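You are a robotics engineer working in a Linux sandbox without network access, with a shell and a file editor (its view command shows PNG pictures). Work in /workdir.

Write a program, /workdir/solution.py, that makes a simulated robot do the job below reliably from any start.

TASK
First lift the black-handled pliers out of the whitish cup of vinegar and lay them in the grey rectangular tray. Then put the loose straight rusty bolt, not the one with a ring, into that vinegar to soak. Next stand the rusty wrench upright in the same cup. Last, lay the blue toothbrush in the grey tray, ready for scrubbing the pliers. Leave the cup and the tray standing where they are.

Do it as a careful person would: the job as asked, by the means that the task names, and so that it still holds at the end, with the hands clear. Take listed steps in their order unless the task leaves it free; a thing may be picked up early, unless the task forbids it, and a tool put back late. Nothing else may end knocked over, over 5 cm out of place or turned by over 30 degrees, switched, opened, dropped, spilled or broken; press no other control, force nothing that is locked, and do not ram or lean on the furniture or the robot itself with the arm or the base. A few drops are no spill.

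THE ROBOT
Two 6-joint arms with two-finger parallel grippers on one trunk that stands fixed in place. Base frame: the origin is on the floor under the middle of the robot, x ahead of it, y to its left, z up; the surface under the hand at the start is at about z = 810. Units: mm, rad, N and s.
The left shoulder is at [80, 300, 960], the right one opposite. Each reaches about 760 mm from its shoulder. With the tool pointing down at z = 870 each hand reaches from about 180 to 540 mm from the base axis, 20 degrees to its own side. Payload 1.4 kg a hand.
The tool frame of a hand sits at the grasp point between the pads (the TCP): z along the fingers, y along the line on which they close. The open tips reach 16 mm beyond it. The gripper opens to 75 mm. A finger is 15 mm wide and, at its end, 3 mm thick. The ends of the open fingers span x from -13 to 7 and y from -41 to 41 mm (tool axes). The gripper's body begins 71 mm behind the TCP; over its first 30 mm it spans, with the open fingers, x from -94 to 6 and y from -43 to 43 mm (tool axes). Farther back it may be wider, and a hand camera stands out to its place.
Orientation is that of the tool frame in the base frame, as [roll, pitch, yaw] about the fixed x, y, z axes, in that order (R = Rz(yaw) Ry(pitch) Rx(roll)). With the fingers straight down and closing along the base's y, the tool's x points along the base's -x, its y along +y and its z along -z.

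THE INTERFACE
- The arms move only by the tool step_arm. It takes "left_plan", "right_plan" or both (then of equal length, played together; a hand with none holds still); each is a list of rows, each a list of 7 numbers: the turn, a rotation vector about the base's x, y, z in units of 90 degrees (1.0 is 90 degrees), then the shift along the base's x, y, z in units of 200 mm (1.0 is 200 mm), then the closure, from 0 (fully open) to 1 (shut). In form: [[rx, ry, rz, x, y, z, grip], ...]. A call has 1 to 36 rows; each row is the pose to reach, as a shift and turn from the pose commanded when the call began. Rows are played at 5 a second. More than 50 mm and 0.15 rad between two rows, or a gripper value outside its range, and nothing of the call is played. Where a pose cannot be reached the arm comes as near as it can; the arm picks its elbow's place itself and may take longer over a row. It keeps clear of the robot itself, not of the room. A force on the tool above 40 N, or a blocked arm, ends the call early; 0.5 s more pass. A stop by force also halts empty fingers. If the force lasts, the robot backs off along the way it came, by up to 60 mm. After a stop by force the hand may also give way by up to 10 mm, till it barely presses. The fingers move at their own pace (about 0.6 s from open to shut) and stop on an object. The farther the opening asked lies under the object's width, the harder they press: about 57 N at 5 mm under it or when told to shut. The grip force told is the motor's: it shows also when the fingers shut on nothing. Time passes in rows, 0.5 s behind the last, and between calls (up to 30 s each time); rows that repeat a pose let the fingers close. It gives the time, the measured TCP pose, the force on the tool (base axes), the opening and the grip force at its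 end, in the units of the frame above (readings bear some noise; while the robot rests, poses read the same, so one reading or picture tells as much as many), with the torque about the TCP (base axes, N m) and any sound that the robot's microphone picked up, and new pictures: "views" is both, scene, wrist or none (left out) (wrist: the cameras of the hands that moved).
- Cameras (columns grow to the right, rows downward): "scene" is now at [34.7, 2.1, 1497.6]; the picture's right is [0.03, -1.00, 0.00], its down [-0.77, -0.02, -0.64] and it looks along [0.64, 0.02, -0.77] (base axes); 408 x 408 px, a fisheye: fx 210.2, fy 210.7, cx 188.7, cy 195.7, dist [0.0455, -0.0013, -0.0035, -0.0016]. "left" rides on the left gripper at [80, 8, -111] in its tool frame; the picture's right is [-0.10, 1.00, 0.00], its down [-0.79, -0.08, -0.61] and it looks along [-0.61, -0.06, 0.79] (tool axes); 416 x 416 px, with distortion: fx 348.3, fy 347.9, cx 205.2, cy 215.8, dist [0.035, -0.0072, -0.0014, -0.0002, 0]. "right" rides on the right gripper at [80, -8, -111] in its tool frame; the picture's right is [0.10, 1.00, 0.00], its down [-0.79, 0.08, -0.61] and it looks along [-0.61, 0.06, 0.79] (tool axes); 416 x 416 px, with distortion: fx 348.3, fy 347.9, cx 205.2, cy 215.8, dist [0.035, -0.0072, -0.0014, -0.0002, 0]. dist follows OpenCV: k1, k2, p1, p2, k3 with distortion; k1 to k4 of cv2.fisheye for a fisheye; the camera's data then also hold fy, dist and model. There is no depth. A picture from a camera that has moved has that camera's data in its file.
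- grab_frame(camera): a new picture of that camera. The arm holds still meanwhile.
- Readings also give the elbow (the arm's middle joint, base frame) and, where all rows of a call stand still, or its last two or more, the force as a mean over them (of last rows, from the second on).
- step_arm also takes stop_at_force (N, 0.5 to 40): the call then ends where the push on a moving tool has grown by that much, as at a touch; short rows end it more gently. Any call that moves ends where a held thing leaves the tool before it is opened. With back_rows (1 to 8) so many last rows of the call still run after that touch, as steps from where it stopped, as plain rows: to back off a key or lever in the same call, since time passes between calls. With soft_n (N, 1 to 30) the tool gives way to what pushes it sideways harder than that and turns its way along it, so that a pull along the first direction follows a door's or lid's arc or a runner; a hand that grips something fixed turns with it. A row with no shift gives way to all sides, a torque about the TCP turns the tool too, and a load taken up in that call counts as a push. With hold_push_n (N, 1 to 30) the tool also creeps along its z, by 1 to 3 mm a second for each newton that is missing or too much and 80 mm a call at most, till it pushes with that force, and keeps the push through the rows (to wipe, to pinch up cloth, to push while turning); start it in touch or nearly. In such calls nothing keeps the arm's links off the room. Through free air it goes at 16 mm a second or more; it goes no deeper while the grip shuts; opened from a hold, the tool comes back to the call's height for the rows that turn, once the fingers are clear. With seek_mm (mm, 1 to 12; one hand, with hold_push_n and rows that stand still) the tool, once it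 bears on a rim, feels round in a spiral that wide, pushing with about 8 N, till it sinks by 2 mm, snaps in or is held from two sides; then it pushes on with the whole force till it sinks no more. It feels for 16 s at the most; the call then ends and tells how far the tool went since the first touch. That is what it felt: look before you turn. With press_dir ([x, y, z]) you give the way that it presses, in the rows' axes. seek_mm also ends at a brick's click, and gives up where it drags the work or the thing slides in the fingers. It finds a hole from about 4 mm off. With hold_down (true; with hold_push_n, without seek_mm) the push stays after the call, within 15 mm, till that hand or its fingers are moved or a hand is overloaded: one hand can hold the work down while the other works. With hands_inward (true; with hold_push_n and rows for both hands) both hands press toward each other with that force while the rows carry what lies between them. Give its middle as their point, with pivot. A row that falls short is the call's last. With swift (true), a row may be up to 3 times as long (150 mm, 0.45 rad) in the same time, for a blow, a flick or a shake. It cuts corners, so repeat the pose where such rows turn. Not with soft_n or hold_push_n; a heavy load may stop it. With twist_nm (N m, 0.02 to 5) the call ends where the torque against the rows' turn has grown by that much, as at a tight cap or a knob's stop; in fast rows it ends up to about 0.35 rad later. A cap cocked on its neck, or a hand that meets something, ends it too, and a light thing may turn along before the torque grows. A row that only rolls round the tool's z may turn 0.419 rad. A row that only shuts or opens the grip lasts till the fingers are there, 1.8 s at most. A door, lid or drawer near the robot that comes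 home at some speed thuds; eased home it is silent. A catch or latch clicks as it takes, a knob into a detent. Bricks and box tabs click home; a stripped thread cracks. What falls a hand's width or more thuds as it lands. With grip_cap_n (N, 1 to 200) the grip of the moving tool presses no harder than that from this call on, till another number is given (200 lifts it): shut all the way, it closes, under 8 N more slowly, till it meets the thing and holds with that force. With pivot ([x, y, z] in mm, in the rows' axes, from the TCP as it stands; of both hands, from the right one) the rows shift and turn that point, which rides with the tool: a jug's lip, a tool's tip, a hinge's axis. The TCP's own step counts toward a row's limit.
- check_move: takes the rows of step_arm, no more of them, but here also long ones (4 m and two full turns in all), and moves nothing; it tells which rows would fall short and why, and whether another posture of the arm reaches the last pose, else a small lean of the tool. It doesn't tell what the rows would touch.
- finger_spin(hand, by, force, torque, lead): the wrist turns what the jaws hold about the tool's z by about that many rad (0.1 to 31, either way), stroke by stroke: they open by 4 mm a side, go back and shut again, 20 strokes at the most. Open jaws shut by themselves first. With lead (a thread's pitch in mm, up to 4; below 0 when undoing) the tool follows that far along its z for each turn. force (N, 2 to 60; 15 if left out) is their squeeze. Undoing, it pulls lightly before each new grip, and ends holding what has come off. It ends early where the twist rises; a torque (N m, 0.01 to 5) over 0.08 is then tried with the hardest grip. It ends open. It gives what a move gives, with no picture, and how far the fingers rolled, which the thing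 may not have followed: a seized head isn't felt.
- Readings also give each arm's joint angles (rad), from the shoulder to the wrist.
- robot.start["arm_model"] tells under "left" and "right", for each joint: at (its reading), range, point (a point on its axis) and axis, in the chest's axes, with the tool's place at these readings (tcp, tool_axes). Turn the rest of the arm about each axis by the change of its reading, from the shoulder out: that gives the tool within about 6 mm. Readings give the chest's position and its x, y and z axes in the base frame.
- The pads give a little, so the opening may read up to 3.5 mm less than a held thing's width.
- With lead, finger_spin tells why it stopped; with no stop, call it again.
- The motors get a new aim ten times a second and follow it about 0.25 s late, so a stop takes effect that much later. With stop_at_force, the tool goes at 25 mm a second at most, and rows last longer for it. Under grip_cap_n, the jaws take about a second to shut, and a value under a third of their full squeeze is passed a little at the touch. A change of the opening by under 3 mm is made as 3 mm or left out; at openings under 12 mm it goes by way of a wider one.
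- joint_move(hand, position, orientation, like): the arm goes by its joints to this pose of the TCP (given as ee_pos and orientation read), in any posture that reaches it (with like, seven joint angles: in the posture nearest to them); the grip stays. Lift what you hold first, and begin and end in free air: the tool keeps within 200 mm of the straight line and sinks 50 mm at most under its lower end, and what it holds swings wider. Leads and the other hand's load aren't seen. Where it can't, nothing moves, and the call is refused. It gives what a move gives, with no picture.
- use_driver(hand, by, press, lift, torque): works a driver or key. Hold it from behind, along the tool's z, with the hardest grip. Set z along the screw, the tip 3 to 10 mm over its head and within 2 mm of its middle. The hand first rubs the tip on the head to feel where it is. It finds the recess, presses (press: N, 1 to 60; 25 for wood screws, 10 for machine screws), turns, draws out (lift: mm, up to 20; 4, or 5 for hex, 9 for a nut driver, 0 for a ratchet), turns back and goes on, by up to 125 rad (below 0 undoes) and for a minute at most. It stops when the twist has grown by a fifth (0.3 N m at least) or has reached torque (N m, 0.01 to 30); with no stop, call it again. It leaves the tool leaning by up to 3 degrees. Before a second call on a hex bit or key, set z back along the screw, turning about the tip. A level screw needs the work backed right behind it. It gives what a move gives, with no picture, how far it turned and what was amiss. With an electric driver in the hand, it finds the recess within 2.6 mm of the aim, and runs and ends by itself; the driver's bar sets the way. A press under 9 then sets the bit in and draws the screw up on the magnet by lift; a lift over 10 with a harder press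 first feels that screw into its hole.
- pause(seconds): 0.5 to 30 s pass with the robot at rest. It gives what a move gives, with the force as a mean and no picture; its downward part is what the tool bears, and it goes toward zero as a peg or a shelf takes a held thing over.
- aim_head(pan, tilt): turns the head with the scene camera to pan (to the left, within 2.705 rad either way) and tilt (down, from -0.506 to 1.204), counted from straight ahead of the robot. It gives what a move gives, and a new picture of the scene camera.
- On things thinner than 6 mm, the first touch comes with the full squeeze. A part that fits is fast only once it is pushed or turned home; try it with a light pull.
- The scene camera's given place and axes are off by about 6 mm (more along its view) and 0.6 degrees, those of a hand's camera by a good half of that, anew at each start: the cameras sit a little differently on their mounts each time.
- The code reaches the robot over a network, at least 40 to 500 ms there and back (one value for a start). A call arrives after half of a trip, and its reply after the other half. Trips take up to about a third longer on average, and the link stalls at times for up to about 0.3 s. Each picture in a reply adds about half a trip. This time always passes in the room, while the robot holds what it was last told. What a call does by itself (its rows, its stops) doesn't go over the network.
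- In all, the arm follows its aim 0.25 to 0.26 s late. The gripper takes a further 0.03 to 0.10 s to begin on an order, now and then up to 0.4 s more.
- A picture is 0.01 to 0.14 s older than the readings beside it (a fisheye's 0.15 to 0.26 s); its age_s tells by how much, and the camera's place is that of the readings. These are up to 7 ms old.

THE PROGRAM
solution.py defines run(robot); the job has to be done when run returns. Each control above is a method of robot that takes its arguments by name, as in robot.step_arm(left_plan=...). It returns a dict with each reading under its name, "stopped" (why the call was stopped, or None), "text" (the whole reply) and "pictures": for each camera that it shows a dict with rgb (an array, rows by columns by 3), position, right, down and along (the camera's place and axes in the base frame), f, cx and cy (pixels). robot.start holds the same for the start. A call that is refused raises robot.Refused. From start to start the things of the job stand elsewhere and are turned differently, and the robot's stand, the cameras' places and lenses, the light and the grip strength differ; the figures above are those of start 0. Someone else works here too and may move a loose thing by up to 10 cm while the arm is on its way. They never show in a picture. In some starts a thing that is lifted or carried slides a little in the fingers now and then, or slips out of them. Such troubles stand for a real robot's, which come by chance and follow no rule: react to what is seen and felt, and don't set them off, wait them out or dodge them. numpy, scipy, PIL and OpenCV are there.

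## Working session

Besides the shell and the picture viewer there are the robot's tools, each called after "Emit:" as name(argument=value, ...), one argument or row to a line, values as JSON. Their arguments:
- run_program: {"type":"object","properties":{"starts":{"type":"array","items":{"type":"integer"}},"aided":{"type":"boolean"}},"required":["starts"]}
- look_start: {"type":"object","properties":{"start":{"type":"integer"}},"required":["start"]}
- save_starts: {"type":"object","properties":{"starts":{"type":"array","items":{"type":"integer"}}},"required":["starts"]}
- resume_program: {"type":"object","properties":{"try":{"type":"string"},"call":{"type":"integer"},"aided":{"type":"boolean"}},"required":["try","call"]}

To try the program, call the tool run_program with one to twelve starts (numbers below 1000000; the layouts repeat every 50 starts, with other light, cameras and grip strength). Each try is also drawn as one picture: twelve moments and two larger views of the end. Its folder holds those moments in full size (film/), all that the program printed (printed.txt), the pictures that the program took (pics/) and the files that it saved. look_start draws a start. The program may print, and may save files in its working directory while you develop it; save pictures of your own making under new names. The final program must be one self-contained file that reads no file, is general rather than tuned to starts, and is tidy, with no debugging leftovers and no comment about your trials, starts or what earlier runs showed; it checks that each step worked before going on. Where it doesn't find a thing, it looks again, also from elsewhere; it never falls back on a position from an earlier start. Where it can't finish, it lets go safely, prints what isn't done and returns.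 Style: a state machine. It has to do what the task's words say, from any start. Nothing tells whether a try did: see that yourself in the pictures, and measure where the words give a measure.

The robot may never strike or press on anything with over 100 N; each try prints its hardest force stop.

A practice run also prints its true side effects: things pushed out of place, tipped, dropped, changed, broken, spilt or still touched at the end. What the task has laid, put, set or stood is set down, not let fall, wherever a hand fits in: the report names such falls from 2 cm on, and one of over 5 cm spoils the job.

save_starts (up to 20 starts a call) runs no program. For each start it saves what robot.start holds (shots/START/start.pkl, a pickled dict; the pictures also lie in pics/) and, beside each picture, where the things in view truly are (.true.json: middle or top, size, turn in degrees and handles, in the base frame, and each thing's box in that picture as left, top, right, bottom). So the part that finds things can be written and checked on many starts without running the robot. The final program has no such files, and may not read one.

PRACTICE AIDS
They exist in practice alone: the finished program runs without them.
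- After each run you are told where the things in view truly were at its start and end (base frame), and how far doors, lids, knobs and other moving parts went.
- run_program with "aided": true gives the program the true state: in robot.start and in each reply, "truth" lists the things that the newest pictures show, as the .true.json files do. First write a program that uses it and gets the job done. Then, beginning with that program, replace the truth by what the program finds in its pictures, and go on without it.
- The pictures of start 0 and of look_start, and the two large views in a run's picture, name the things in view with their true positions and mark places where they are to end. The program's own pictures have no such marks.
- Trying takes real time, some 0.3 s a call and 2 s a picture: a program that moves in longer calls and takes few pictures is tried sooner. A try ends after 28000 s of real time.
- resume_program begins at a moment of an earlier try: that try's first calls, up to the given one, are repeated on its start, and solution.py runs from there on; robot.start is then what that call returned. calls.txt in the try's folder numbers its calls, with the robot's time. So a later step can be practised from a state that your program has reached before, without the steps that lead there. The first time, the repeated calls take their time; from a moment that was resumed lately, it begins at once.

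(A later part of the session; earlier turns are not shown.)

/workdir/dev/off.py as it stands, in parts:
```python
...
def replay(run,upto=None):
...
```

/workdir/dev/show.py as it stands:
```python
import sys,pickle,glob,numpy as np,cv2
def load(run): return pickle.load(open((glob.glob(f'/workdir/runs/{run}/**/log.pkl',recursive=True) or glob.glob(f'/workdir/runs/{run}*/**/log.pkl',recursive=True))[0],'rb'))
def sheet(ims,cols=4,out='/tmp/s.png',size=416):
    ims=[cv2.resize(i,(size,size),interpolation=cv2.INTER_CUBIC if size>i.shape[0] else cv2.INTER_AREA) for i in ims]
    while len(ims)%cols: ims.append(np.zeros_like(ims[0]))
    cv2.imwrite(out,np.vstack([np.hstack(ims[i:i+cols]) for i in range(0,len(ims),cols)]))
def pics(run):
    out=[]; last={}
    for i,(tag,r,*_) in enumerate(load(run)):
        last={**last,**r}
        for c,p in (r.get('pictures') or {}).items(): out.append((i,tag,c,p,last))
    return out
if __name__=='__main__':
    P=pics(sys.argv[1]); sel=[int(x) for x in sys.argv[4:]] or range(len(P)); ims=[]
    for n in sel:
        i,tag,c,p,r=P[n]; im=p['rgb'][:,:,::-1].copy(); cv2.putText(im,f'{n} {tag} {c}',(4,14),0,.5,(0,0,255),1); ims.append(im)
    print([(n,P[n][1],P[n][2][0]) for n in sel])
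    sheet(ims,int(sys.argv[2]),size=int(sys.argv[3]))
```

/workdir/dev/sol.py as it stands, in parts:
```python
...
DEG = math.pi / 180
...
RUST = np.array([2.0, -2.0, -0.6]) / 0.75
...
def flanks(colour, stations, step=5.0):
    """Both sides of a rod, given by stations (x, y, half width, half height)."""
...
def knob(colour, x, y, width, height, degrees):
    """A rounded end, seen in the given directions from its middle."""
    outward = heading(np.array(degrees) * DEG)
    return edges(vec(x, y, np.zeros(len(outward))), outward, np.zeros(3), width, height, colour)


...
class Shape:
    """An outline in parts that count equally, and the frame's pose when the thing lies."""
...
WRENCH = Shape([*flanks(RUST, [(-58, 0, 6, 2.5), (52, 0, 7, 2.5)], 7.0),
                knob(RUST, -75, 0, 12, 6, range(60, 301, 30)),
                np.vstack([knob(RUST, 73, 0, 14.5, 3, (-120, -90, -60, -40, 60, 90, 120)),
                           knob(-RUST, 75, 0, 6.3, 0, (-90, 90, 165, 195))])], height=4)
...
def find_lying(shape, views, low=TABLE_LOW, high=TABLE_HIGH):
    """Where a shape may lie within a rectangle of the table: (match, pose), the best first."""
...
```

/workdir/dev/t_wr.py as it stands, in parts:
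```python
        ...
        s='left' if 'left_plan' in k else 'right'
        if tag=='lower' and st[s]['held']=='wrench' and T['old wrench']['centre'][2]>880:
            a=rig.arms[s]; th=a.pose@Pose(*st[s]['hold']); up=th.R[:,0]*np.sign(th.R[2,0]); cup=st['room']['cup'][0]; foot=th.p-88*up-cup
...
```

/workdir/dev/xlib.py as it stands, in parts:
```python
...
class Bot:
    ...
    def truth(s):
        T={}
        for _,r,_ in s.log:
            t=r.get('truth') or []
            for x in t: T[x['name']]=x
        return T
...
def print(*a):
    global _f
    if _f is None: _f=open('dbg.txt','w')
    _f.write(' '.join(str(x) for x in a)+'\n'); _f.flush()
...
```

```bash
cd /workdir; cat dev/off.py dev/fits.py dev/build.sh; ls dev; ls runs | tail -8; cat dev/inject2.py
```

```text
# offline helpers: rebuild rig + views from a log
import sys,os,time,pickle,glob; sys.path.insert(0,'/workdir/dev')
import sol; from sol import *
from show import load,sheet
np.set_printoptions(precision=1,suppress=True,linewidth=170)
class Fake:
    Refused=RuntimeError
    def __init__(s,start): s.start=start
    def grab_frame(s,camera): return s.next
def setstate(rig,st):
    for side in (SIDES if st else ()):
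        a=st[side]; A=rig.arms[side]; A.trail=a['trail']; A.offset=a['offset']; A.mount=Pose(*a['mount']); A.base=Pose(*a.get('base',(np.zeros(3),np.eye(3)))); A.command=a['command']
def replay(run,upto=None):
    L=load(run); fk=Fake(L[0][1]); rig=Rig(fk); views=[]; truth={}
    for n,(tag,r,k,st) in enumerate(L[:upto]):
        setstate(rig,st)
        for x in r.get('truth') or []: truth[x['name']]=x
        if 'left_ee_pos' in r: rig.reply=r
        elif r.get('pictures') and k['camera']!='scene':
            fk.next=r; v=rig.arms[k['camera']].look(); v.tag=tag; v.truth=dict(truth); v.n=n; v.opening={s:rig.arms[s].opening for s in SIDES}; v.tools={s:rig.arms[s].pose for s in SIDES}; views.append(v)
    for v in views: v.pose=rig.arms[v.name].camera_pose(v.motors,v.trail)
    return rig,views,truth
def u8(v): return np.clip(v.rgb[:,:,::-1],0,255).astype(np.uint8).copy()

RUNS=['011_start%d'%i for i in (1,3,4,5,9,13,17,20,23,27,31,33)]
def calibrated(run):
    rig,V,T=replay(run); f=f'/tmp/fit_{run}.pkl'
    if not os.path.exists(f):
        m=calibrate_arms(rig,[v for v in V if v.tag=='sweep']); print(run,'mis %.2f'%m,[(a.offset/DEG).round(1) for a in rig.arms.values()])
        pickle.dump({s:(a.offset,a.mount.p,a.mount.R,a.base.p,a.base.R) for s,a in rig.arms.items()},open(f,'wb'))
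    for s,(o,p,R,bp,bR) in pickle.load(open(f,'rb')).items(): rig.arms[s].offset=o; rig.arms[s].mount=Pose(p,R); rig.arms[s].base=Pose(bp,bR)
    for v in V:
        v.pose=rig.arms[v.name].camera_pose(v.motors,v.trail)
        mask_hand(v,v.pose@rig.arms[v.name].mount.inverse(),v.opening[v.name])
    return rig,V,T
def tpose(t,z=TABLE): return lying(t['centre'][0],t['centre'][1],t['yaw']*DEG,z)
def crop(v,centre,mm=90,size=200,marks=()):
    c=v.project(np.asarray(centre,float)); s=size/2/(mm*v.focal[0]/norm(v.pose.p-centre))
    M=np.array([[s,0,size/2-s*c[0]],[0,s,size/2-s*c[1]]]); im=cv2.warpAffine(u8(v),M,(size,size),flags=cv2.INTER_CUBIC)
    for k,P in enumerate(marks):
        for p in (v.project(P).reshape(-1,2)-c)*s+size/2: cv2.circle(im,(int(p[0]*4),int(p[1]*4)),2,[(0,0,255),(0,255,0),(255,0,255),(0,255,255)][k%4],-1,shift=2)
    return im
# fits.py RUN cols size idx...   (idx: #n fit overlay, or cN = picture at call N)
from off import *
run=sys.argv[1]; rig,V,T=replay(run); by={v.n:v for v in V}
F=pickle.load(open(glob.glob(f'/workdir/runs/{run}/fits.pkl')[0],'rb')); ims=[]; size=int(sys.argv[3])
for a in sys.argv[4:]:
    if a[0]=='c':
        lo,*hi=[int(x) for x in a[1:].split('-')]
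        for n in by:
            if lo<=n<=(hi[0] if hi else lo): im=cv2.resize(u8(by[n]),(size,size),interpolation=cv2.INTER_AREA); cv2.putText(im,f'c{n} {by[n].tag}',(3,12),0,.45,(0,0,255),1); ims.append(im)
        continue
    kind,name,score,(p,R),ns=F[int(a)]; sh=getattr(sol,name); pose=Pose(p,R); P=pose.carry(sh.points)
    for n in ns[:2]:
        im=crop(by[n],P.mean(0),norm(P-P.mean(0)).max()*1.15+25,size,[P]); cv2.putText(im,f'#{a} {name} {score:.2f}',(3,12),0,.45,(0,0,255),1); ims.append(im)
sheet(ims,int(sys.argv[2]),size=size)
#!/bin/bash
# build.sh [extra files...]: src parts + extras + harness
cd /workdir
if [ "$1" = final ]; then cat src/*.py > solution.py; exit; fi
cat src/*.py > dev/sol.py
cat src/*.py "$@" dev/harness.py > solution.py
python3 -m py_compile solution.py
__pycache__
_a.py
a1.py
ba.py
ba2.py
ba3.py
bo.py
build.sh
calx.py
cam.py
ed.py
fits.py
fr.py
harness.py
inject.py
inject2.py
kin0.py
off.py
rect.py
rep.py
sheet_fit.py
show.py
sol.py
sol_old.py
t_again.py
t_dip.py
t_gap.py
t_held.py
t_incup.py
t_lean.py
t_moved.py
t_moved2.py
t_moved3.py
t_moves.py
t_pickgeo.py
t_plan.py
t_short.py
t_survey.py
t_vessel.py
t_vessel2.py
t_wr.py
tr.py
tri.py
wr.py
x_neg.py
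x_sweep.py
xlib.py
025_start78
025_start80
026_start27
026_start30
026_start52
026_start59
026_start76
026_start78

# ---- dev: force a skewed first grip of each item (own test of that path), and drop the wrench over the cup once
_SEEN=set(); _pg=plan_grasp; _min=minimise
def plan_grasp(room,arms,item,way,lean,skew):
    global minimise
    if item in _SEEN or item is THE_PLIERS: return _pg(room,arms,item,way,lean,skew)
    if not skew: return None
    _SEEN.add(item); s=1 if len(_SEEN)%2 else -1
    def m(cost,bounds,**k): return _min(cost,bounds[:3]+[tuple(sorted((s*38*DEG,s*52*DEG)))]+bounds[4:],**k)
    minimise=m
    try: return _pg(room,arms,item,way,lean,skew)
    finally: minimise=_min
_insp=Job.inspect; _DROP=[1]
def _insp2(self):
    if isinstance(self.way,IntoCup) and self.item is THE_WRENCH and _DROP:
        _DROP.pop(); arm=self.arm; held,arm.held=arm.held,None; arm.grip(40); arm.grip(0); arm.held=held
        raise Trouble('injected slip')
    return _insp(self)
Job.inspect=_insp2
```

```bash
cd /workdir; cat src/30_arm.py; cat src/25_hand.py; cat dev/harness.py
```

```text
# -------------------------------------------------------------------- arms

STIFFNESS = np.array([80, 80, 80, 10, 10, 10]) * 1e3       # N mm per rad
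FRICTION = np.array([0.15, 0.6, 0.4, 0.3, 0.27, 0.27]) * DEG  # how far each joint trails its command
PLAY = np.array([0.15, 0.06, 0.04, 0.0, 0.11, 0.04]) * DEG   # how far each link trails its motor
FLEX = np.array([0, 0.1, 0.11, 0.47, 0, 0]) * DEG            # per N m of the arm's own weight
LEVER = np.array([550, 550, 400, 240, 170, 60])             # rough mm at the fingers per rad
SPEED = {"fast": 34.0, "carry": 24.0, "slow": 9.0}          # mm per row


def weight_torque(q):
    """What the arm's own weight does to each joint, in N m."""
    bend = q[..., 1] + q[..., 2]
    wrist = 1.46 * np.sin(bend + q[..., 3])
    elbow = wrist + 5.2 * np.sin(bend - ELBOW_SET)
    return np.stack([0 * bend, elbow + 8.3 * np.sin(q[..., 1]), elbow, wrist, 0 * bend, 0 * bend], -1)


class Arm:
    """One arm, moved in true joint angles: the motors' readings plus their calibrated errors."""

    def __init__(self, rig, side):
        self.rig, self.side = rig, side
        self.offset, self.base = np.zeros(6), Pose(np.zeros(3), np.eye(3))
        self.lens = View(side, rig.reply["pictures"][side])
        self.mount = self.told_mount = self.read_pose().inverse() @ self.lens.told
        mask_hand(self.lens, self.read_pose(), FULL_OPENING, margin=14)
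        self.command = self.motors
        self.trail = np.zeros(6)      # the way each joint moved last
        self.trim = np.zeros(6)       # sag that the load model does not explain
        self.closure = 0.0
        self.held = None              # the item in the fingers
        self.hold = None              # its pose in the tool frame

    def read_pose(self):
        reply = self.rig.reply
        return Pose(reply[f"{self.side}_ee_pos"],
                    Rotation.from_euler("xyz", reply[f"{self.side}_orientation"]).as_matrix())

    def bias(self, q, trail=0.0):
        """How far the true joint angles lie beyond the readings."""
        return self.offset + FLEX * weight_torque(q) - PLAY * trail

    @property
    def motors(self):
        return inverse(self.side, self.read_pose())

    @property
    def joints(self):
        motors = self.motors
        return motors + self.bias(motors, self.trail)

    def tool(self, q):
        return self.base @ forward(self.side, q)

    def solve(self, pose):
        return inverse(self.side, self.base.inverse() @ pose)

    @property
    def pose(self):
        return self.tool(self.joints)

    @property
    def opening(self):
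        return self.rig.reply[f"{self.side}_opening"]

    @property
    def is_empty(self):
        return self.opening < 2.5

    def slack(self, q):
        """How far the joints are from their limits; below 0 they cannot be reached."""
        motors = q - self.bias(q)
        margin = np.minimum(motors - JOINT_LOW, JOINT_HIGH - motors)
        margin[..., 2] = np.minimum(margin[..., 2], q[..., 2] - JOINT_LOW[2])
        return margin.min(-1)

    def sag(self, q):
        """The extra command that carries the load."""
        height = forward(self.side, q).p[..., None, 2]
        rise = forward(self.side, q[..., None, :] + 1e-4 * np.eye(6)).p[..., 2] - height
        return (self.held.weight if self.held else 0) * rise / 1e-4 / STIFFNESS

    def send(self, commands):
        """Plays motor commands, one per row. Raises Trouble if the robot stops them or cuts them short."""
        while len(commands):
            rows, commands = commands[:36], commands[36:]
            start, poses = forward(self.side, self.command), forward(self.side, rows)
            plan = np.c_[turn_of(poses.R @ start.R.T) / (90 * DEG), (poses.p - start.p) / 200,
                         np.full(len(rows), self.closure)]
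            reply = self.rig.call("step_arm", **{f"{self.side}_plan": plan.tolist()})
            self.command = rows[-1]
            if reply["stopped"]:
                self.start_afresh()
                raise Trouble(f"the {self.side} arm {reply['stopped']}")
            if "out of reach" in reply["text"]:    # the robot's own commanded pose is unknown now: set it
                self.start_afresh()
                self.rig.call("joint_move", hand=self.side, position=reply[f"{self.side}_ee_pos"],
                              orientation=reply[f"{self.side}_orientation"], like=reply[f"{self.side}_joint angles"])
                if np.abs((rows[-1] - self.command) * LEVER).max() > 15:
                    raise Trouble(f"the {self.side} arm fell short")
            if self.held and self.is_empty:
                raise Trouble(f"the {self.held.name} slipped out")

    def start_afresh(self):
        self.command, self.trail, self.trim = self.motors, np.zeros(6), np.zeros(6)

    def strides(self, path):
        """The length of each step of a joint path, a turn counting as much as a row allows."""
        poses = forward(self.side, path)
        return np.maximum(norm(np.diff(poses.p, axis=0)), 330 * norm(turn_of(poses.R[1:] @ flipped(poses.R[:-1]))))

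    def spaced(self, path, step):
        """A joint path cut into steps of at most so many mm, slower at both ends."""
        length = np.r_[0, np.cumsum(self.strides(path) + 1e-6)]
        count = math.ceil(length[-1] / step) + 1
        shares = np.minimum(1, 0.5 * np.minimum(np.arange(count) + 1, count - np.arange(count)))
        marks = np.cumsum(shares) / shares.sum() * length[-1]
        return np.stack([np.interp(marks, length, path[:, j]) for j in range(6)], -1)

    def follow(self, path, speed):
        """Moves along a joint path, making up for the load and the joints' friction."""
        here = self.joints
        path = self.spaced(np.vstack([here, path]), SPEED[speed])
        trails = []
        for move in np.diff(np.vstack([here, path]), axis=0):
            self.trail = np.clip(self.trail + np.clip(move * LEVER / 0.7, -1, 1), -1, 1)
            trails.append(self.trail)
        trails = np.array(trails)
        self.ease_into(path - self.bias(path, trails) + self.sag(path) + self.trim + FRICTION * trails)

    def ease_into(self, commands):
        """Sends commands, with rows put in wherever a step would be too long."""
        commands = np.vstack([self.command, np.clip(commands, JOINT_LOW - 0.035, JOINT_HIGH + 0.035)])
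        while len(long := np.flatnonzero(self.strides(commands) > 46)):
            commands = np.insert(commands, long + 1, (commands[long] + commands[long + 1]) / 2, axis=0)
        self.send(commands[1:])

    def settle(self, goal, within=2.0, tries=4):
        """Corrects the command until the fingers rest at the goal pose."""
        q = self.solve(goal)
        for _ in range(tries):
            if norm(self.pose.p - goal.p) <= within:
                break
            before, error = self.motors, q - self.joints
            error[np.abs(error) * LEVER < within / 2] = 0
            push, lag = np.sign(error), self.command - before - self.sag(q) - self.trim
            breakaway = np.clip(FRICTION - push * lag, 0.1 * FRICTION, 2 * FRICTION)
            self.ease_into(np.array([self.command + 0.8 * error + push * breakaway] * 2))
            self.trail = np.clip(self.trail + (self.motors - before) / (0.15 * DEG), -1, 1)
            if self.held:
                self.trim = np.clip(self.trim + 0.4 * error, -1.5 * DEG, 1.5 * DEG)

    def relax(self):
        """Commands the arm to where it is, so that it neither presses nor springs when it lets go."""
        self.trim = np.zeros(6)
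        self.ease_into(self.motors[None])

    def line(self, goal):
        """The joint path that takes the tool straight to a pose."""
        start = self.pose
        span = max(norm(goal.p - start.p), 200 * norm(turn_of(goal.R @ start.R.T)))
        return self.solve(start.towards(goal, np.linspace(0, 1, int(span / 5) + 2)))

    def glide(self, goal):
        path = self.line(goal)
        if self.slack(path[1:]).min() < -0.12:
            raise Trouble(f"the {self.side} arm cannot go straight there")
        self.follow(path, "slow")

    def grip(self, opening, rows=4):
        """Moves the fingers, with a second call if pressing on something ends the first."""
        self.closure = float(np.clip(1 - opening / FULL_OPENING, 0, 1))
        with suppress(Trouble):
            return self.send(np.array([self.command] * rows))
        self.send(np.array([self.command] * rows))

    def camera_pose(self, motors, trail):
        return self.tool(motors + self.bias(motors, trail)) @ self.mount

    def links(self, q):
        """Balls that fill the upper arm, the forearm and the wrist."""
        knots = chain(self.side, q)[1] @ self.base.R.T + self.base.p
        share = np.linspace(0.2, 1, 5)[:, None]
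        centres = np.concatenate([knots[..., i, None, :] * (1 - share) + knots[..., i + 1, None, :] * share
                                  for i in range(3)], -2)
        return centres, np.full(centres.shape[-2], 40.0)

    def look(self):
        view = View(self.side, self.rig.robot.grab_frame(camera=self.side)["pictures"][self.side])
        view.motors, view.trail = inverse(self.side, view.told @ self.told_mount.inverse()), self.trail
        view.pose = self.camera_pose(view.motors, view.trail)
        mask_hand(view, view.pose @ self.mount.inverse(), self.opening)
        return view


class Rig:
    """The robot: its arms and its latest readings."""

    def __init__(self, robot):
        self.robot, self.reply = robot, robot.start
        self.arms = {side: Arm(self, side) for side in SIDES}

    def call(self, control, **arguments):
        try:
            self.reply = getattr(self.robot, control)(**arguments)
        except self.robot.Refused as refusal:
            raise Trouble(f"a move was refused: {refusal}") from None
        return self.reply

    def other(self, arm):
        return next(a for a in self.arms.values() if a is not arm)


# ---------------------------------------------------------------- the hand

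FULL_OPENING = 75.0
# A finger, from its end to its root: z, the x of its back edge, its thickness.
FINGER = np.array([(16, -4.5, 2.4), (0, -13, 4.6), (-11, -21, 7), (-18, -28, 10),
                   (-38, -47, 18), (-49, -68, 21), (-58, -92, 24)])
FINGER_FRONT = 6.5
FINGER_APEX = vec(6.5, 39.6, 16.0)     # of an open finger, as its camera sees it


def finger_corners(opening, sign):
    """The corners of a finger's cross-sections, (sections, 4, 3), in the tool frame."""
    z, back, thickness = FINGER.T[:, :, None]
    x = np.hstack([back, back, 0 * z + FINGER_FRONT, 0 * z + FINGER_FRONT])
    return vec(x, sign * (opening / 2 + thickness * [0, 0.6, 1, 0]), z)


def box_points(low, high, step):
    """Points on the faces of a box."""
    points = vec(*grid(*[np.linspace(a, b, math.ceil((b - a) / step) + 1) for a, b in zip(low, high)]))
    return points[(np.isclose(points, low) | np.isclose(points, high)).any(-1)]


def mask_hand(view, tool, opening, margin=4):
    """Marks what the gripper at this tool pose hides from its own camera."""
    solids = [box_points((-94, -60, -100), (6, 60, -62), 200)]
    for sign in (1, -1):
        corners = finger_corners(opening, sign)
        solids += [corners[i:i + 2].reshape(-1, 3) for i in range(len(corners) - 1)]
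    hidden = np.zeros(view.free.shape, np.uint8)
    for solid in solids:
        outline = cv2.convexHull(view.project(tool.carry(solid)).astype(np.int32))
        cv2.fillConvexPoly(hidden, outline, 1)
        cv2.polylines(hidden, [outline], True, 1, 2 * margin)
    view.free = 1 - hidden.astype(np.float32)


def finger_points(opening):
    """Points along the edges of both fingers, from the ends to the roots."""
    z = np.arange(16, -57, -6.0)[:, None]
    back, thickness = (np.interp(-z, -FINGER[:, 0], FINGER[:, i]) for i in (1, 2))
    x = np.where([1, 1, 1, 1, 0, 0], FINGER_FRONT, back)
    y = (np.asarray(opening)[..., None, None] / 2 + thickness * [0, 0, 1, 1, 0.6, 0.6]) * [1, -1, 1, -1, 1, -1]
    return vec(x, y, z).reshape(np.shape(opening) + (-1, 3))


def balls(points, radius):
    return np.c_[points, np.broadcast_to(radius, len(points))]


# The gripper's body, its motor, and the camera on its bracket.
PALM = np.vstack([balls(box_points((-84, -36, -92), (-4, 36, -70), 20), 11),
                  balls(vec(-44, 0, [-115, -140, -167]), 33),
                  balls(vec([5, 25, 45, 62], 0, -123), 9),
                  balls(vec(83, [-10, 10], -122), 17)])



# ---- dev harness
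import pickle as _pk, time as _time, traceback as _tb
class _Spy:
    def __init__(s,r): s._r=r; s.start=r.start; s.Refused=r.Refused; s.log=[('start',r.start,{},None)]; s.truth={}; s.tag=''; s._t(r.start); s.fits=[]; s.pics=0
    def _t(s,res):
        for x in res.get('truth') or []: s.truth[x['name']]=x
    def __getattr__(s,n):
        f=getattr(s._r,n)
        def g(**k):
            res=f(**k); s.log.append((s.tag or n,res,k,_state())); s._t(res)
            if res.get('stopped'): dbg('   STOP',len(s.log)-1,res['stopped'])
            return res
        return g
_JOB=[]
def _P(p): return None if p is None else (np.array(p.p),np.array(p.R))
def _state():
    if not _JOB: return None
    j=_JOB[0]
    st={s:dict(trail=a.trail.copy(),offset=a.offset,mount=_P(a.mount),base=_P(a.base),command=a.command,held=a.held and a.held.name,hold=_P(a.hold)) for s,a in j.rig.arms.items()}
    st['room']=dict(cup=_P(j.room.cup),tray=_P(j.room.tray),places={i.name:_P(p) for i,p in j.room.places.items()},others=[_P(c) for c in j.room.other_cups],target=_P(j.target))
    return st
_dbgf=None
def dbg(*a):
    global _dbgf
    if _dbgf is None: _dbgf=open('dbg.txt','w')
    _dbgf.write(' '.join(str(x) for x in a)+'\n'); _dbgf.flush()
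np.set_printoptions(precision=1,suppress=True,linewidth=170)
def _wrap_state(name):
    f=getattr(Job,name)
    def g(self):
        _JOB[:]=[self]; SPY.tag=name; t=_time.process_time(); n=len(SPY.log)
        dbg(name.upper(),self.to_do[0].name if self.to_do else '','call',n,'pic',SPY.pics,'t=%.0f'%self.rig.reply['clock'])
        try: return f(self)
        except Trouble as e: dbg('   TROUBLE',e); raise
        except Exception: dbg(_tb.format_exc()); raise
        finally:
            if _time.process_time()-t>8: dbg('   cpu %.0f'%(_time.process_time()-t))
    setattr(Job,name,g)
for _s in State: _wrap_state(_s.name.lower())
_look=Arm.look
def _look2(self):
    v=_look(self); v.n=len(SPY.log)-1; SPY.pics+=1; return v
Arm.look=_look2
_NAMES={id(globals()[k]):k for k in ('BOLT','WRENCH','BRUSH','PLIERS','HANDLES','CUP','TRAY')}
def _note(kind,shape,score,pose,views,extra=''):
    SPY.fits.append((kind,_NAMES[id(shape)],score,_P(pose),[v.n for v in views]))
    dbg('   #%d'%(len(SPY.fits)-1),kind,_NAMES[id(shape)],'%.2f'%score,pose.p,'yaw %.0f'%(pose.yaw/DEG),extra)
def _w(name,after):
    f=globals().get(name)
    if f is None: return
    def g(*a,**k):
        r=f(*a,**k); after(r,*a,**k); return r
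    globals()[name]=g
_w('find_lying',lambda r,shape,views,*a:r and _note('lying',shape,*r[0],clearest(views,shape,r[0][1]),'next %s'%[round(float(x[0]),2) for x in r[1:3]]))
_w('find_again',lambda r,shape,place,view,*a,**k:_note('again',shape,*r,[view],'moved %s %.1f'%(r[1].p-place.p,wrap(r[1].yaw-place.yaw)/DEG)))
_w('find_shifted',lambda r,shape,place,view:_note('shifted',shape,*r,[view]))
_w('find_handles',lambda r,cup,views:_note('handles',HANDLES,*r,views[:3]))
_w('find_held',lambda r,shape,tool,hold,view:_note('held',shape,r[0],tool@r[1],[view],'slid %s pitch %.0f chg %.0f'%(r[1].p-hold.p,turn_of(r[1].R@hold.R.T)[1]/DEG,change(shape,hold,r[1]))))
_w('find_in_cup',lambda r,item,cup,views,*a:_note('incup',item.shape,*r,views[:3],'tilt %.0f'%(np.arccos(abs(r[1].R[2,0]))/DEG)))
_w('calibrate_arms',lambda r,rig,views:dbg('   mismatch %.2f'%r))
_w('plan_grasp',lambda r,room,arms,item,way,lean,skew:dbg('   grasp',type(way).__name__,r and (r[0].side,way.grips.index(r[1]),r[2]/[1,DEG,DEG,DEG])))
_settle=Arm.settle
def _settle2(self,goal,*a,**k):
    e=self.pose.p-goal.p; n=len(SPY.log); _settle(self,goal,*a,**k); dbg('   settle',e,'->',self.pose.p-goal.p,len(SPY.log)-n)
Arm.settle=_settle2
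_grip=Arm.grip
def _grip2(self,opening,*a,**k):
    _grip(self,opening,*a,**k)
    if opening==0: dbg('   closed to',self.opening)
Arm.grip=_grip2
_run=run
def run(robot):
    global SPY
    SPY=_Spy(robot)
    try: _run(SPY)
    finally: _pk.dump(SPY.log,open('log.pkl','wb')); _pk.dump(SPY.fits,open('fits.pkl','wb'))
```

```bash
cd /workdir; ls runs/026_start27; wc -l runs/026_start27/calls.txt; cd dev; OMP_NUM_THREADS=1 python3 - <<'E'
from off import *
rig,V,T=replay('026_start27')
for v in V:
    t=v.truth.get('old wrench')
    print(v.n,v.tag,v.name,np.round(t['centre']) if t else None, t and round(t['yaw']), end=' | ')
print(T['old wrench'])
E
```

```text
calls.txt
dbg.txt
film
film.png
fits.pkl
log.pkl
pics
printed.txt
solution.py
815 runs/026_start27/calls.txt
6 sweep left [348. 153. 814.] 114 | 8 sweep left [348. 153. 814.] 114 | 10 sweep left [348. 153. 814.] 114 | 12 sweep left [348. 153. 814.] 114 | 14 sweep left [348. 153. 814.] 114 | 16 sweep left [348. 153. 814.] 114 | 18 sweep left [348. 153. 814.] 114 | 20 sweep left [348. 153. 814.] 114 | 23 sweep right [348. 153. 814.] 114 | 25 sweep right [348. 153. 814.] 114 | 27 sweep right [348. 153. 814.] 114 | 29 sweep right [348. 153. 814.] 114 | 31 sweep right [348. 153. 814.] 114 | 33 sweep right [348. 153. 814.] 114 | 35 sweep right [348. 153. 814.] 114 | 37 sweep right [348. 153. 814.] 114 | 41 draw right [348. 153. 814.] 114 | 42 draw left [348. 153. 814.] 114 | 58 seek right [348. 153. 814.] 114 | 60 pick right [348. 153. 814.] 114 | 72 inspect left [348. 153. 814.] 114 | 84 seek right [348. 153. 814.] 114 | 88 pick left [348. 153. 814.] 114 | 99 inspect right [348. 153. 814.] 114 | 108 seek left [348. 153. 814.] 114 | 111 seek right [348. 153. 814.] 114 | 114 pick left [348. 153. 814.] 114 | 129 seek left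 [349. 209. 822.] 144 | 131 seek left [349. 209. 822.] 144 | 134 seek right [349. 209. 822.] 144 | 137 sweep left [349. 209. 822.] 144 | 139 sweep left [349. 209. 822.] 144 | 141 sweep left [349. 209. 822.] 144 | 143 sweep left [349. 209. 822.] 144 | 145 sweep left [349. 209. 822.] 144 | 147 sweep left [349. 209. 822.] 144 | 149 sweep left [349. 209. 822.] 144 | 151 sweep left [349. 209. 822.] 144 | 154 sweep right [349. 209. 822.] 144 | 156 sweep right [349. 209. 822.] 144 | 158 sweep right [349. 209. 822.] 144 | 160 sweep right [349. 209. 822.] 144 | 162 sweep right [349. 209. 822.] 144 | 164 sweep right [349. 209. 822.] 144 | 166 sweep right [349. 209. 822.] 144 | 168 sweep right [349. 209. 822.] 144 | 171 pick left [349. 209. 822.] 144 | 173 seek left [349. 209. 822.] 144 | 175 seek left [349. 209. 822.] 144 | 178 seek right [349. 209. 822.] 144 | 181 sweep left [349. 209. 822.] 144 | 183 sweep left [349. 209. 822.] 144 | 185 sweep left [349. 209. 822.] 144 | 187 sweep left [349. 209. 822.] 144 | 189 sweep left [349. 209. 822.] 144 | 191 sweep left [349. 209. 822.] 144 | 193 sweep left [349. 209. 822.] 144 | 195 sweep left [349. 209. 822.] 144 | 198 sweep right [349. 209. 822.] 144 | 200 sweep right [349. 209. 822.] 144 | 202 sweep right [349. 209. 822.] 144 | 204 sweep right [349. 209. 822.] 144 | 206 sweep right [349. 209. 822.] 144 | 208 sweep right [349. 209. 822.] 144 | 210 sweep right [349. 209. 822.] 144 | 212 sweep right [349. 209. 822.] 144 | 215 pick left [349. 209. 822.] 144 | 217 seek left [349. 209. 822.] 144 | 219 seek left [349. 209. 822.] 144 | 222 seek right [349. 209. 822.] 144 | 225 sweep left [349. 209. 822.] 144 | 227 sweep left [349. 209. 822.] 144 | 229 sweep left [349. 209. 822.] 144 | 231 sweep left [349. 209. 822.] 144 | 233 sweep left [349.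 209. 822.] 144 | 235 sweep left [349. 209. 822.] 144 | 237 sweep left [349. 209. 822.] 144 | 239 sweep left [349. 209. 822.] 144 | 242 sweep right [349. 209. 822.] 144 | 244 sweep right [349. 209. 822.] 144 | 246 sweep right [349. 209. 822.] 144 | 248 sweep right [349. 209. 822.] 144 | 250 sweep right [349. 209. 822.] 144 | 252 sweep right [349. 209. 822.] 144 | 254 sweep right [349. 209. 822.] 144 | 256 sweep right [349. 209. 822.] 144 | 259 pick left [349. 209. 822.] 144 | 261 seek left [349. 209. 822.] 144 | 263 seek left [349. 209. 822.] 144 | 266 seek right [349. 209. 822.] 144 | 269 sweep left [349. 209. 822.] 144 | 271 sweep left [349. 209. 822.] 144 | 273 sweep left [349. 209. 822.] 144 | 275 sweep left [349. 209. 822.] 144 | 277 sweep left [349. 209. 822.] 144 | 279 sweep left [349. 209. 822.] 144 | 281 sweep left [349. 209. 822.] 144 | 283 sweep left [349. 209. 822.] 144 | 286 sweep right [349. 209. 822.] 144 | 288 sweep right [349. 209. 822.] 144 | 290 sweep right [349. 209. 822.] 144 | 292 sweep right [349. 209. 822.] 144 | 294 sweep right [349. 209. 822.] 144 | 296 sweep right [349. 209. 822.] 144 | 298 sweep right [349. 209. 822.] 144 | 300 sweep right [349. 209. 822.] 144 | 303 pick left [349. 209. 822.] 144 | 305 seek left [349. 209. 822.] 144 | 307 seek left [349. 209. 822.] 144 | 310 seek right [349. 209. 822.] 144 | 313 sweep left [349. 209. 822.] 144 | 315 sweep left [349. 209. 822.] 144 | 317 sweep left [349. 209. 822.] 144 | 319 sweep left [349. 209. 822.] 144 | 321 sweep left [349. 209. 822.] 144 | 323 sweep left [349. 209. 822.] 144 | 325 sweep left [349. 209. 822.] 144 | 327 sweep left [349. 209. 822.] 144 | 330 sweep right [349. 209. 822.] 144 | 332 sweep right [349. 209. 822.] 144 | 334 sweep right [349. 209. 822.] 144 | 336 sweep right [349.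 209. 822.] 144 | 338 sweep right [349. 209. 822.] 144 | 340 sweep right [349. 209. 822.] 144 | 342 sweep right [349. 209. 822.] 144 | 344 sweep right [349. 209. 822.] 144 | 347 pick left [349. 209. 822.] 144 | 349 seek left [349. 209. 822.] 144 | 351 seek left [349. 209. 822.] 144 | 354 seek right [349. 209. 822.] 144 | 357 sweep left [349. 209. 822.] 144 | 359 sweep left [349. 209. 822.] 144 | 361 sweep left [349. 209. 822.] 144 | 363 sweep left [349. 209. 822.] 144 | 365 sweep left [349. 209. 822.] 144 | 367 sweep left [349. 209. 822.] 144 | 369 sweep left [349. 209. 822.] 144 | 371 sweep left [349. 209. 822.] 144 | 374 sweep right [349. 209. 822.] 144 | 376 sweep right [349. 209. 822.] 144 | 378 sweep right [349. 209. 822.] 144 | 380 sweep right [349. 209. 822.] 144 | 382 sweep right [349. 209. 822.] 144 | 384 sweep right [349. 209. 822.] 144 | 386 sweep right [349. 209. 822.] 144 | 388 sweep right [349. 209. 822.] 144 | 391 seek left [349. 209. 822.] 144 | 394 seek right [349. 209. 822.] 144 | 397 seek left [349. 209. 822.] 144 | 400 seek right [349. 209. 822.] 144 | 403 seek left [349. 209. 822.] 144 | 405 seek left [349. 209. 822.] 144 | 408 seek right [349. 209. 822.] 144 | 411 sweep left [349. 209. 822.] 144 | 413 sweep left [349. 209. 822.] 144 | 415 sweep left [349. 209. 822.] 144 | 417 sweep left [349. 209. 822.] 144 | 419 sweep left [349. 209. 822.] 144 | 421 sweep left [349. 209. 822.] 144 | 423 sweep left [349. 209. 822.] 144 | 425 sweep left [349. 209. 822.] 144 | 428 sweep right [349. 209. 822.] 144 | 430 sweep right [349. 209. 822.] 144 | 432 sweep right [349. 209. 822.] 144 | 434 sweep right [349. 209. 822.] 144 | 436 sweep right [349. 209. 822.] 144 | 438 sweep right [349. 209. 822.] 144 | 440 sweep right [349. 209. 822.] 144 | 442 sweep right [349. 209.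 822.] 144 | 445 pick left [349. 209. 822.] 144 | 447 seek left [349. 209. 822.] 144 | 449 seek left [349. 209. 822.] 144 | 452 seek right [349. 209. 822.] 144 | 455 sweep left [349. 209. 822.] 144 | 457 sweep left [349. 209. 822.] 144 | 459 sweep left [349. 209. 822.] 144 | 461 sweep left [349. 209. 822.] 144 | 463 sweep left [349. 209. 822.] 144 | 465 sweep left [349. 209. 822.] 144 | 467 sweep left [349. 209. 822.] 144 | 469 sweep left [349. 209. 822.] 144 | 472 sweep right [349. 209. 822.] 144 | 474 sweep right [349. 209. 822.] 144 | 476 sweep right [349. 209. 822.] 144 | 478 sweep right [349. 209. 822.] 144 | 480 sweep right [349. 209. 822.] 144 | 482 sweep right [349. 209. 822.] 144 | 484 sweep right [349. 209. 822.] 144 | 486 sweep right [349. 209. 822.] 144 | 489 pick left [349. 209. 822.] 144 | 491 seek left [349. 209. 822.] 144 | 493 seek left [349. 209. 822.] 144 | 496 seek right [349. 209. 822.] 144 | 499 sweep left [349. 209. 822.] 144 | 501 sweep left [349. 209. 822.] 144 | 503 sweep left [349. 209. 822.] 144 | 505 sweep left [349. 209. 822.] 144 | 507 sweep left [349. 209. 822.] 144 | 509 sweep left [349. 209. 822.] 144 | 511 sweep left [349. 209. 822.] 144 | 513 sweep left [349. 209. 822.] 144 | 516 sweep right [349. 209. 822.] 144 | 518 sweep right [349. 209. 822.] 144 | 520 sweep right [349. 209. 822.] 144 | 522 sweep right [349. 209. 822.] 144 | 524 sweep right [349. 209. 822.] 144 | 526 sweep right [349. 209. 822.] 144 | 528 sweep right [349. 209. 822.] 144 | 530 sweep right [349. 209. 822.] 144 | 533 pick left [349. 209. 822.] 144 | 535 seek left [349. 209. 822.] 144 | 537 seek left [349. 209. 822.] 144 | 540 seek right [349. 209. 822.] 144 | 543 sweep left [349. 209. 822.] 144 | 545 sweep left [349. 209. 822.] 144 | 547 sweep left [349. 209. 822.] 144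 | 549 sweep left [349. 209. 822.] 144 | 551 sweep left [349. 209. 822.] 144 | 553 sweep left [349. 209. 822.] 144 | 555 sweep left [349. 209. 822.] 144 | 557 sweep left [349. 209. 822.] 144 | 560 sweep right [349. 209. 822.] 144 | 562 sweep right [349. 209. 822.] 144 | 564 sweep right [349. 209. 822.] 144 | 566 sweep right [349. 209. 822.] 144 | 568 sweep right [349. 209. 822.] 144 | 570 sweep right [349. 209. 822.] 144 | 572 sweep right [349. 209. 822.] 144 | 574 sweep right [349. 209. 822.] 144 | 577 pick left [349. 209. 822.] 144 | 579 seek left [349. 209. 822.] 144 | 581 seek left [349. 209. 822.] 144 | 584 seek right [349. 209. 822.] 144 | 587 sweep left [349. 209. 822.] 144 | 589 sweep left [349. 209. 822.] 144 | 591 sweep left [349. 209. 822.] 144 | 593 sweep left [349. 209. 822.] 144 | 595 sweep left [349. 209. 822.] 144 | 597 sweep left [349. 209. 822.] 144 | 599 sweep left [349. 209. 822.] 144 | 601 sweep left [349. 209. 822.] 144 | 604 sweep right [349. 209. 822.] 144 | 606 sweep right [349. 209. 822.] 144 | 608 sweep right [349. 209. 822.] 144 | 610 sweep right [349. 209. 822.] 144 | 612 sweep right [349. 209. 822.] 144 | 614 sweep right [349. 209. 822.] 144 | 616 sweep right [349. 209. 822.] 144 | 618 sweep right [349. 209. 822.] 144 | 621 pick left [349. 209. 822.] 144 | 623 seek left [349. 209. 822.] 144 | 625 seek left [349. 209. 822.] 144 | 628 seek right [349. 209. 822.] 144 | 631 sweep left [349. 209. 822.] 144 | 633 sweep left [349. 209. 822.] 144 | 635 sweep left [349. 209. 822.] 144 | 637 sweep left [349. 209. 822.] 144 | 639 sweep left [349. 209. 822.] 144 | 641 sweep left [349. 209. 822.] 144 | 643 sweep left [349. 209. 822.] 144 | 645 sweep left [349. 209. 822.] 144 | 648 sweep right [349. 209. 822.] 144 | 650 sweep right [349. 209. 822.] 144 |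 652 sweep right [349. 209. 822.] 144 | 654 sweep right [349. 209. 822.] 144 | 656 sweep right [349. 209. 822.] 144 | 658 sweep right [349. 209. 822.] 144 | 660 sweep right [349. 209. 822.] 144 | 662 sweep right [349. 209. 822.] 144 | 665 pick left [349. 209. 822.] 144 | 667 seek left [349. 209. 822.] 144 | 669 seek left [349. 209. 822.] 144 | 672 seek right [349. 209. 822.] 144 | 675 sweep left [349. 209. 822.] 144 | 677 sweep left [349. 209. 822.] 144 | 679 sweep left [349. 209. 822.] 144 | 681 sweep left [349. 209. 822.] 144 | 683 sweep left [349. 209. 822.] 144 | 685 sweep left [349. 209. 822.] 144 | 687 sweep left [349. 209. 822.] 144 | 689 sweep left [349. 209. 822.] 144 | 692 sweep right [349. 209. 822.] 144 | 694 sweep right [349. 209. 822.] 144 | 696 sweep right [349. 209. 822.] 144 | 698 sweep right [349. 209. 822.] 144 | 700 sweep right [349. 209. 822.] 144 | 702 sweep right [349. 209. 822.] 144 | 704 sweep right [349. 209. 822.] 144 | 706 sweep right [349. 209. 822.] 144 | 709 seek left [349. 209. 822.] 144 | 712 seek right [349. 209. 822.] 144 | 715 seek left [349. 209. 822.] 144 | 718 seek right [349. 209. 822.] 144 | 721 seek left [349. 209. 822.] 144 | 723 seek left [349. 209. 822.] 144 | 726 seek right [349. 209. 822.] 144 | 729 sweep left [349. 209. 822.] 144 | 731 sweep left [349. 209. 822.] 144 | 733 sweep left [349. 209. 822.] 144 | 735 sweep left [349. 209. 822.] 144 | 737 sweep left [349. 209. 822.] 144 | 739 sweep left [349. 209. 822.] 144 | 741 sweep left [349. 209. 822.] 144 | 743 sweep left [349. 209. 822.] 144 | 746 sweep right [349. 209. 822.] 144 | 748 sweep right [349. 209. 822.] 144 | 750 sweep right [349. 209. 822.] 144 | 752 sweep right [349. 209. 822.] 144 | 754 sweep right [349. 209. 822.] 144 | 756 sweep right [349. 209. 822.] 144 | 758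 sweep right [349. 209. 822.] 144 | 760 sweep right [349. 209. 822.] 144 | 763 seek left [349. 209. 822.] 144 | 766 seek right [349. 209. 822.] 144 | 769 seek left [349. 209. 822.] 144 | 772 seek right [349. 209. 822.] 144 | 775 seek left [349. 209. 822.] 144 | 777 seek left [349. 209. 822.] 144 | 780 seek right [349. 209. 822.] 144 | 783 sweep left [349. 209. 822.] 144 | 785 sweep left [349. 209. 822.] 144 | 787 sweep left [349. 209. 822.] 144 | 789 sweep left [349. 209. 822.] 144 | 791 sweep left [349. 209. 822.] 144 | 793 sweep left [349. 209. 822.] 144 | 795 sweep left [349. 209. 822.] 144 | 797 sweep left [349. 209. 822.] 144 | 800 sweep right [349. 209. 822.] 144 | 802 sweep right [349. 209. 822.] 144 | 804 sweep right [349. 209. 822.] 144 | 806 sweep right [349. 209. 822.] 144 | 808 sweep right [349. 209. 822.] 144 | 810 sweep right [349. 209. 822.] 144 | 812 sweep right [349. 209. 822.] 144 | 814 sweep right [349. 209. 822.] 144 | {'name': 'old wrench', 'centre': [349.0, 209.0, 822.0], 'size': [174.0, 30.0, 9.0], 'yaw': 144.0, 'tilt': 90, 'foot_top_z': [804.0, 840.0], 'handles': [[349.0, 209.0, 822.0]]}
```

```bash
cd /workdir/dev; cat > t_edge.py <<'E'
from off import *
EDGE = Shape([*flanks(RUST, [(-58, 0, 2.5, 6), (52, 0, 2.5, 7)], 7.0),
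              np.vstack([*flanks(RUST, [(-80, 0, 5, 9), (-70, 0, 5, 9)]), knob(RUST, -83, 0, 4, 6, (170, 180, 190))]),
              np.vstack([*flanks(RUST, [(62, 0, 3, 11), (80, 0, 3, 14)]), knob(RUST, 83, 0, 3, 10, (-10, 10))])], height=12.5)
EDGE=getattr(sol,'WRENCH_ON_EDGE',EDGE)
def both(views,c,r):
    out=[]
    for sh in (WRENCH,EDGE):
        f=find_lying(sh,views,*(() if r is None else (c-r,c+r)))
        out.append('%.2f %s %4.0f'%(f[0][0],np.round(f[0][1].p[:2]-c),f[0][1].yaw/DEG) if f else '-')
    return '   '.join(out)
if sys.argv[1]=='edge':
    rig,V,T=replay('026_start27',upto=312); c=np.array([349.,209])
    S=[v for v in V if v.tag=='seek' and v.n>120]
    for i in range(0,len(S),3):
        for k in (1,2,3): print('seek',S[i].n,k,both(S[i:i+k],c,115))
    for a in (137,181,225): print('sweep',both([v for v in V if v.tag=='sweep' and a<=v.n<a+33],c,None))
else:
    for run in sys.argv[1:]:
        rig,V,T=replay(run); v=[v for v in V if v.tag=='pick' and v.truth['old wrench']['centre'][2]<820]
        c=np.array(V[15].truth['old wrench']['centre'][:2])
        print(run,'sweep',both(V[:16],c,None),'| pick',both(v[2:3],np.array(v[2].truth['old wrench']['centre'][:2]),115))
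E
OMP_NUM_THREADS=1 python3 t_edge.py edge & OMP_NUM_THREADS=1 python3 t_edge.py $(cd ../runs; ls -d 025_* 026_start{30,52,59,76,78}) > /tmp/o2; wait; cat /tmp/o2
```

```text
seek 129 1 0.42 [-3. -8.]  -31   0.88 [-15.  -3.]  144
seek 129 2 0.45 [-14.  -1.]  139   0.73 [-17.  -3.]  144
seek 129 3 0.58 [-10.   0.]  -36   0.81 [-14.  -5.]  143
seek 173 1 0.38 [-10.  -3.]  150   0.86 [-12.  -0.]  144
seek 173 2 0.38 [-9. -1.]  138   0.87 [-12.  -1.]  144
seek 173 3 0.54 [-10.   3.]  142   0.80 [-12.  -2.]  144
seek 217 1 0.35 [-14.  -5.]  150   0.84 [-13.  -4.]  144
seek 217 2 0.36 [-11.  -6.]  -42   0.88 [-13.  -4.]  144
seek 217 3 0.51 [-8. -1.]  -35   0.90 [-13.  -4.]  144
seek 261 1 0.42 [-10.  -1.]  139   0.86 [-13.  -3.]  144
seek 261 2 0.41 [  1. -11.]  -42   0.89 [-12.  -3.]  144
seek 261 3 0.57 [-10.   2.]  142   0.87 [-13.  -3.]  144
seek 305 1 0.37 [-1. -9.]  -31   0.86 [-13.  -3.]  144
seek 305 2 0.37 [ -2. -10.]  -30   0.88 [-13.  -3.]  144
seek 305 3 0.49 [-12.   4.]  142   0.92 [-13.  -3.]  144
sweep 0.71 [-10.   4.]  141   0.90 [-13.  -3.]  144
sweep 0.73 [-8.  3.]  141   0.78 [-12.  -6.]  143
sweep 0.69 [-6.  4.]  139   0.74 [-14.  -5.]  -34
025_start59 sweep 0.76 [-2. -6.]  176   0.47 [276. 143.]  -87 | pick 0.64 [-4. -9.]  177   0.53 [-22.  -8.]  174
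025_start63 sweep 0.97 [ 2. -6.]  -66   0.42 [241. 215.]  -85 | pick 0.62 [ 1. -4.]  -64   0.49 [-4. -0.]  111
025_start76 sweep 0.98 [15. -4.]  -91   0.70 [ 7. -5.]  -91 | pick 0.81 [ 11. -12.]  -90   0.71 [  4. -19.]   87
025_start77 sweep 0.82 [-11.  -5.]  112   0.47 [-12.  -9.]  -69 | pick 0.86 [-11.  -4.]  113   0.44 [-11.  -3.]  -72
025_start78 sweep 0.99 [-3. -3.]  -71   0.88 [ -9. -10.]  -71 | pick 0.64 [-2. -3.]  -71   0.47 [ -1. -25.]  -75
025_start80 sweep 0.96 [-2.  0.]   -5   0.68 [-5. -9.]   -5 | pick 0.65 [-2.  1.]   -6   0.45 [19. -6.]   -9
026_start30 sweep 0.96 [-3. -0.]   -5   0.71 [ -6. -10.]   -6 | pick 0.65 [-2. -1.]   -5   0.51 [-11.  -2.]  171
026_start52 sweep 0.90 [-14.  -1.] -167   0.42 [180.  27.]   90 | pick -   -
026_start59 sweep 0.76 [-2. -5.]  175   0.46 [276. 142.]  -88 | pick 0.60 [ -6. -10.]  177   0.51 [-23.  -7.]  174
026_start76 sweep 0.98 [14. -3.]  -91   0.72 [ 6. -5.]  -91 | pick 0.66 [17. -2.]  -91   0.47 [  9. -23.]  -96
026_start78 sweep 0.99 [-3. -4.]  -71   0.87 [-10. -11.]  -71 | pick 0.64 [-2. -3.]  -71   0.48 [ 10. -21.]  -67
```

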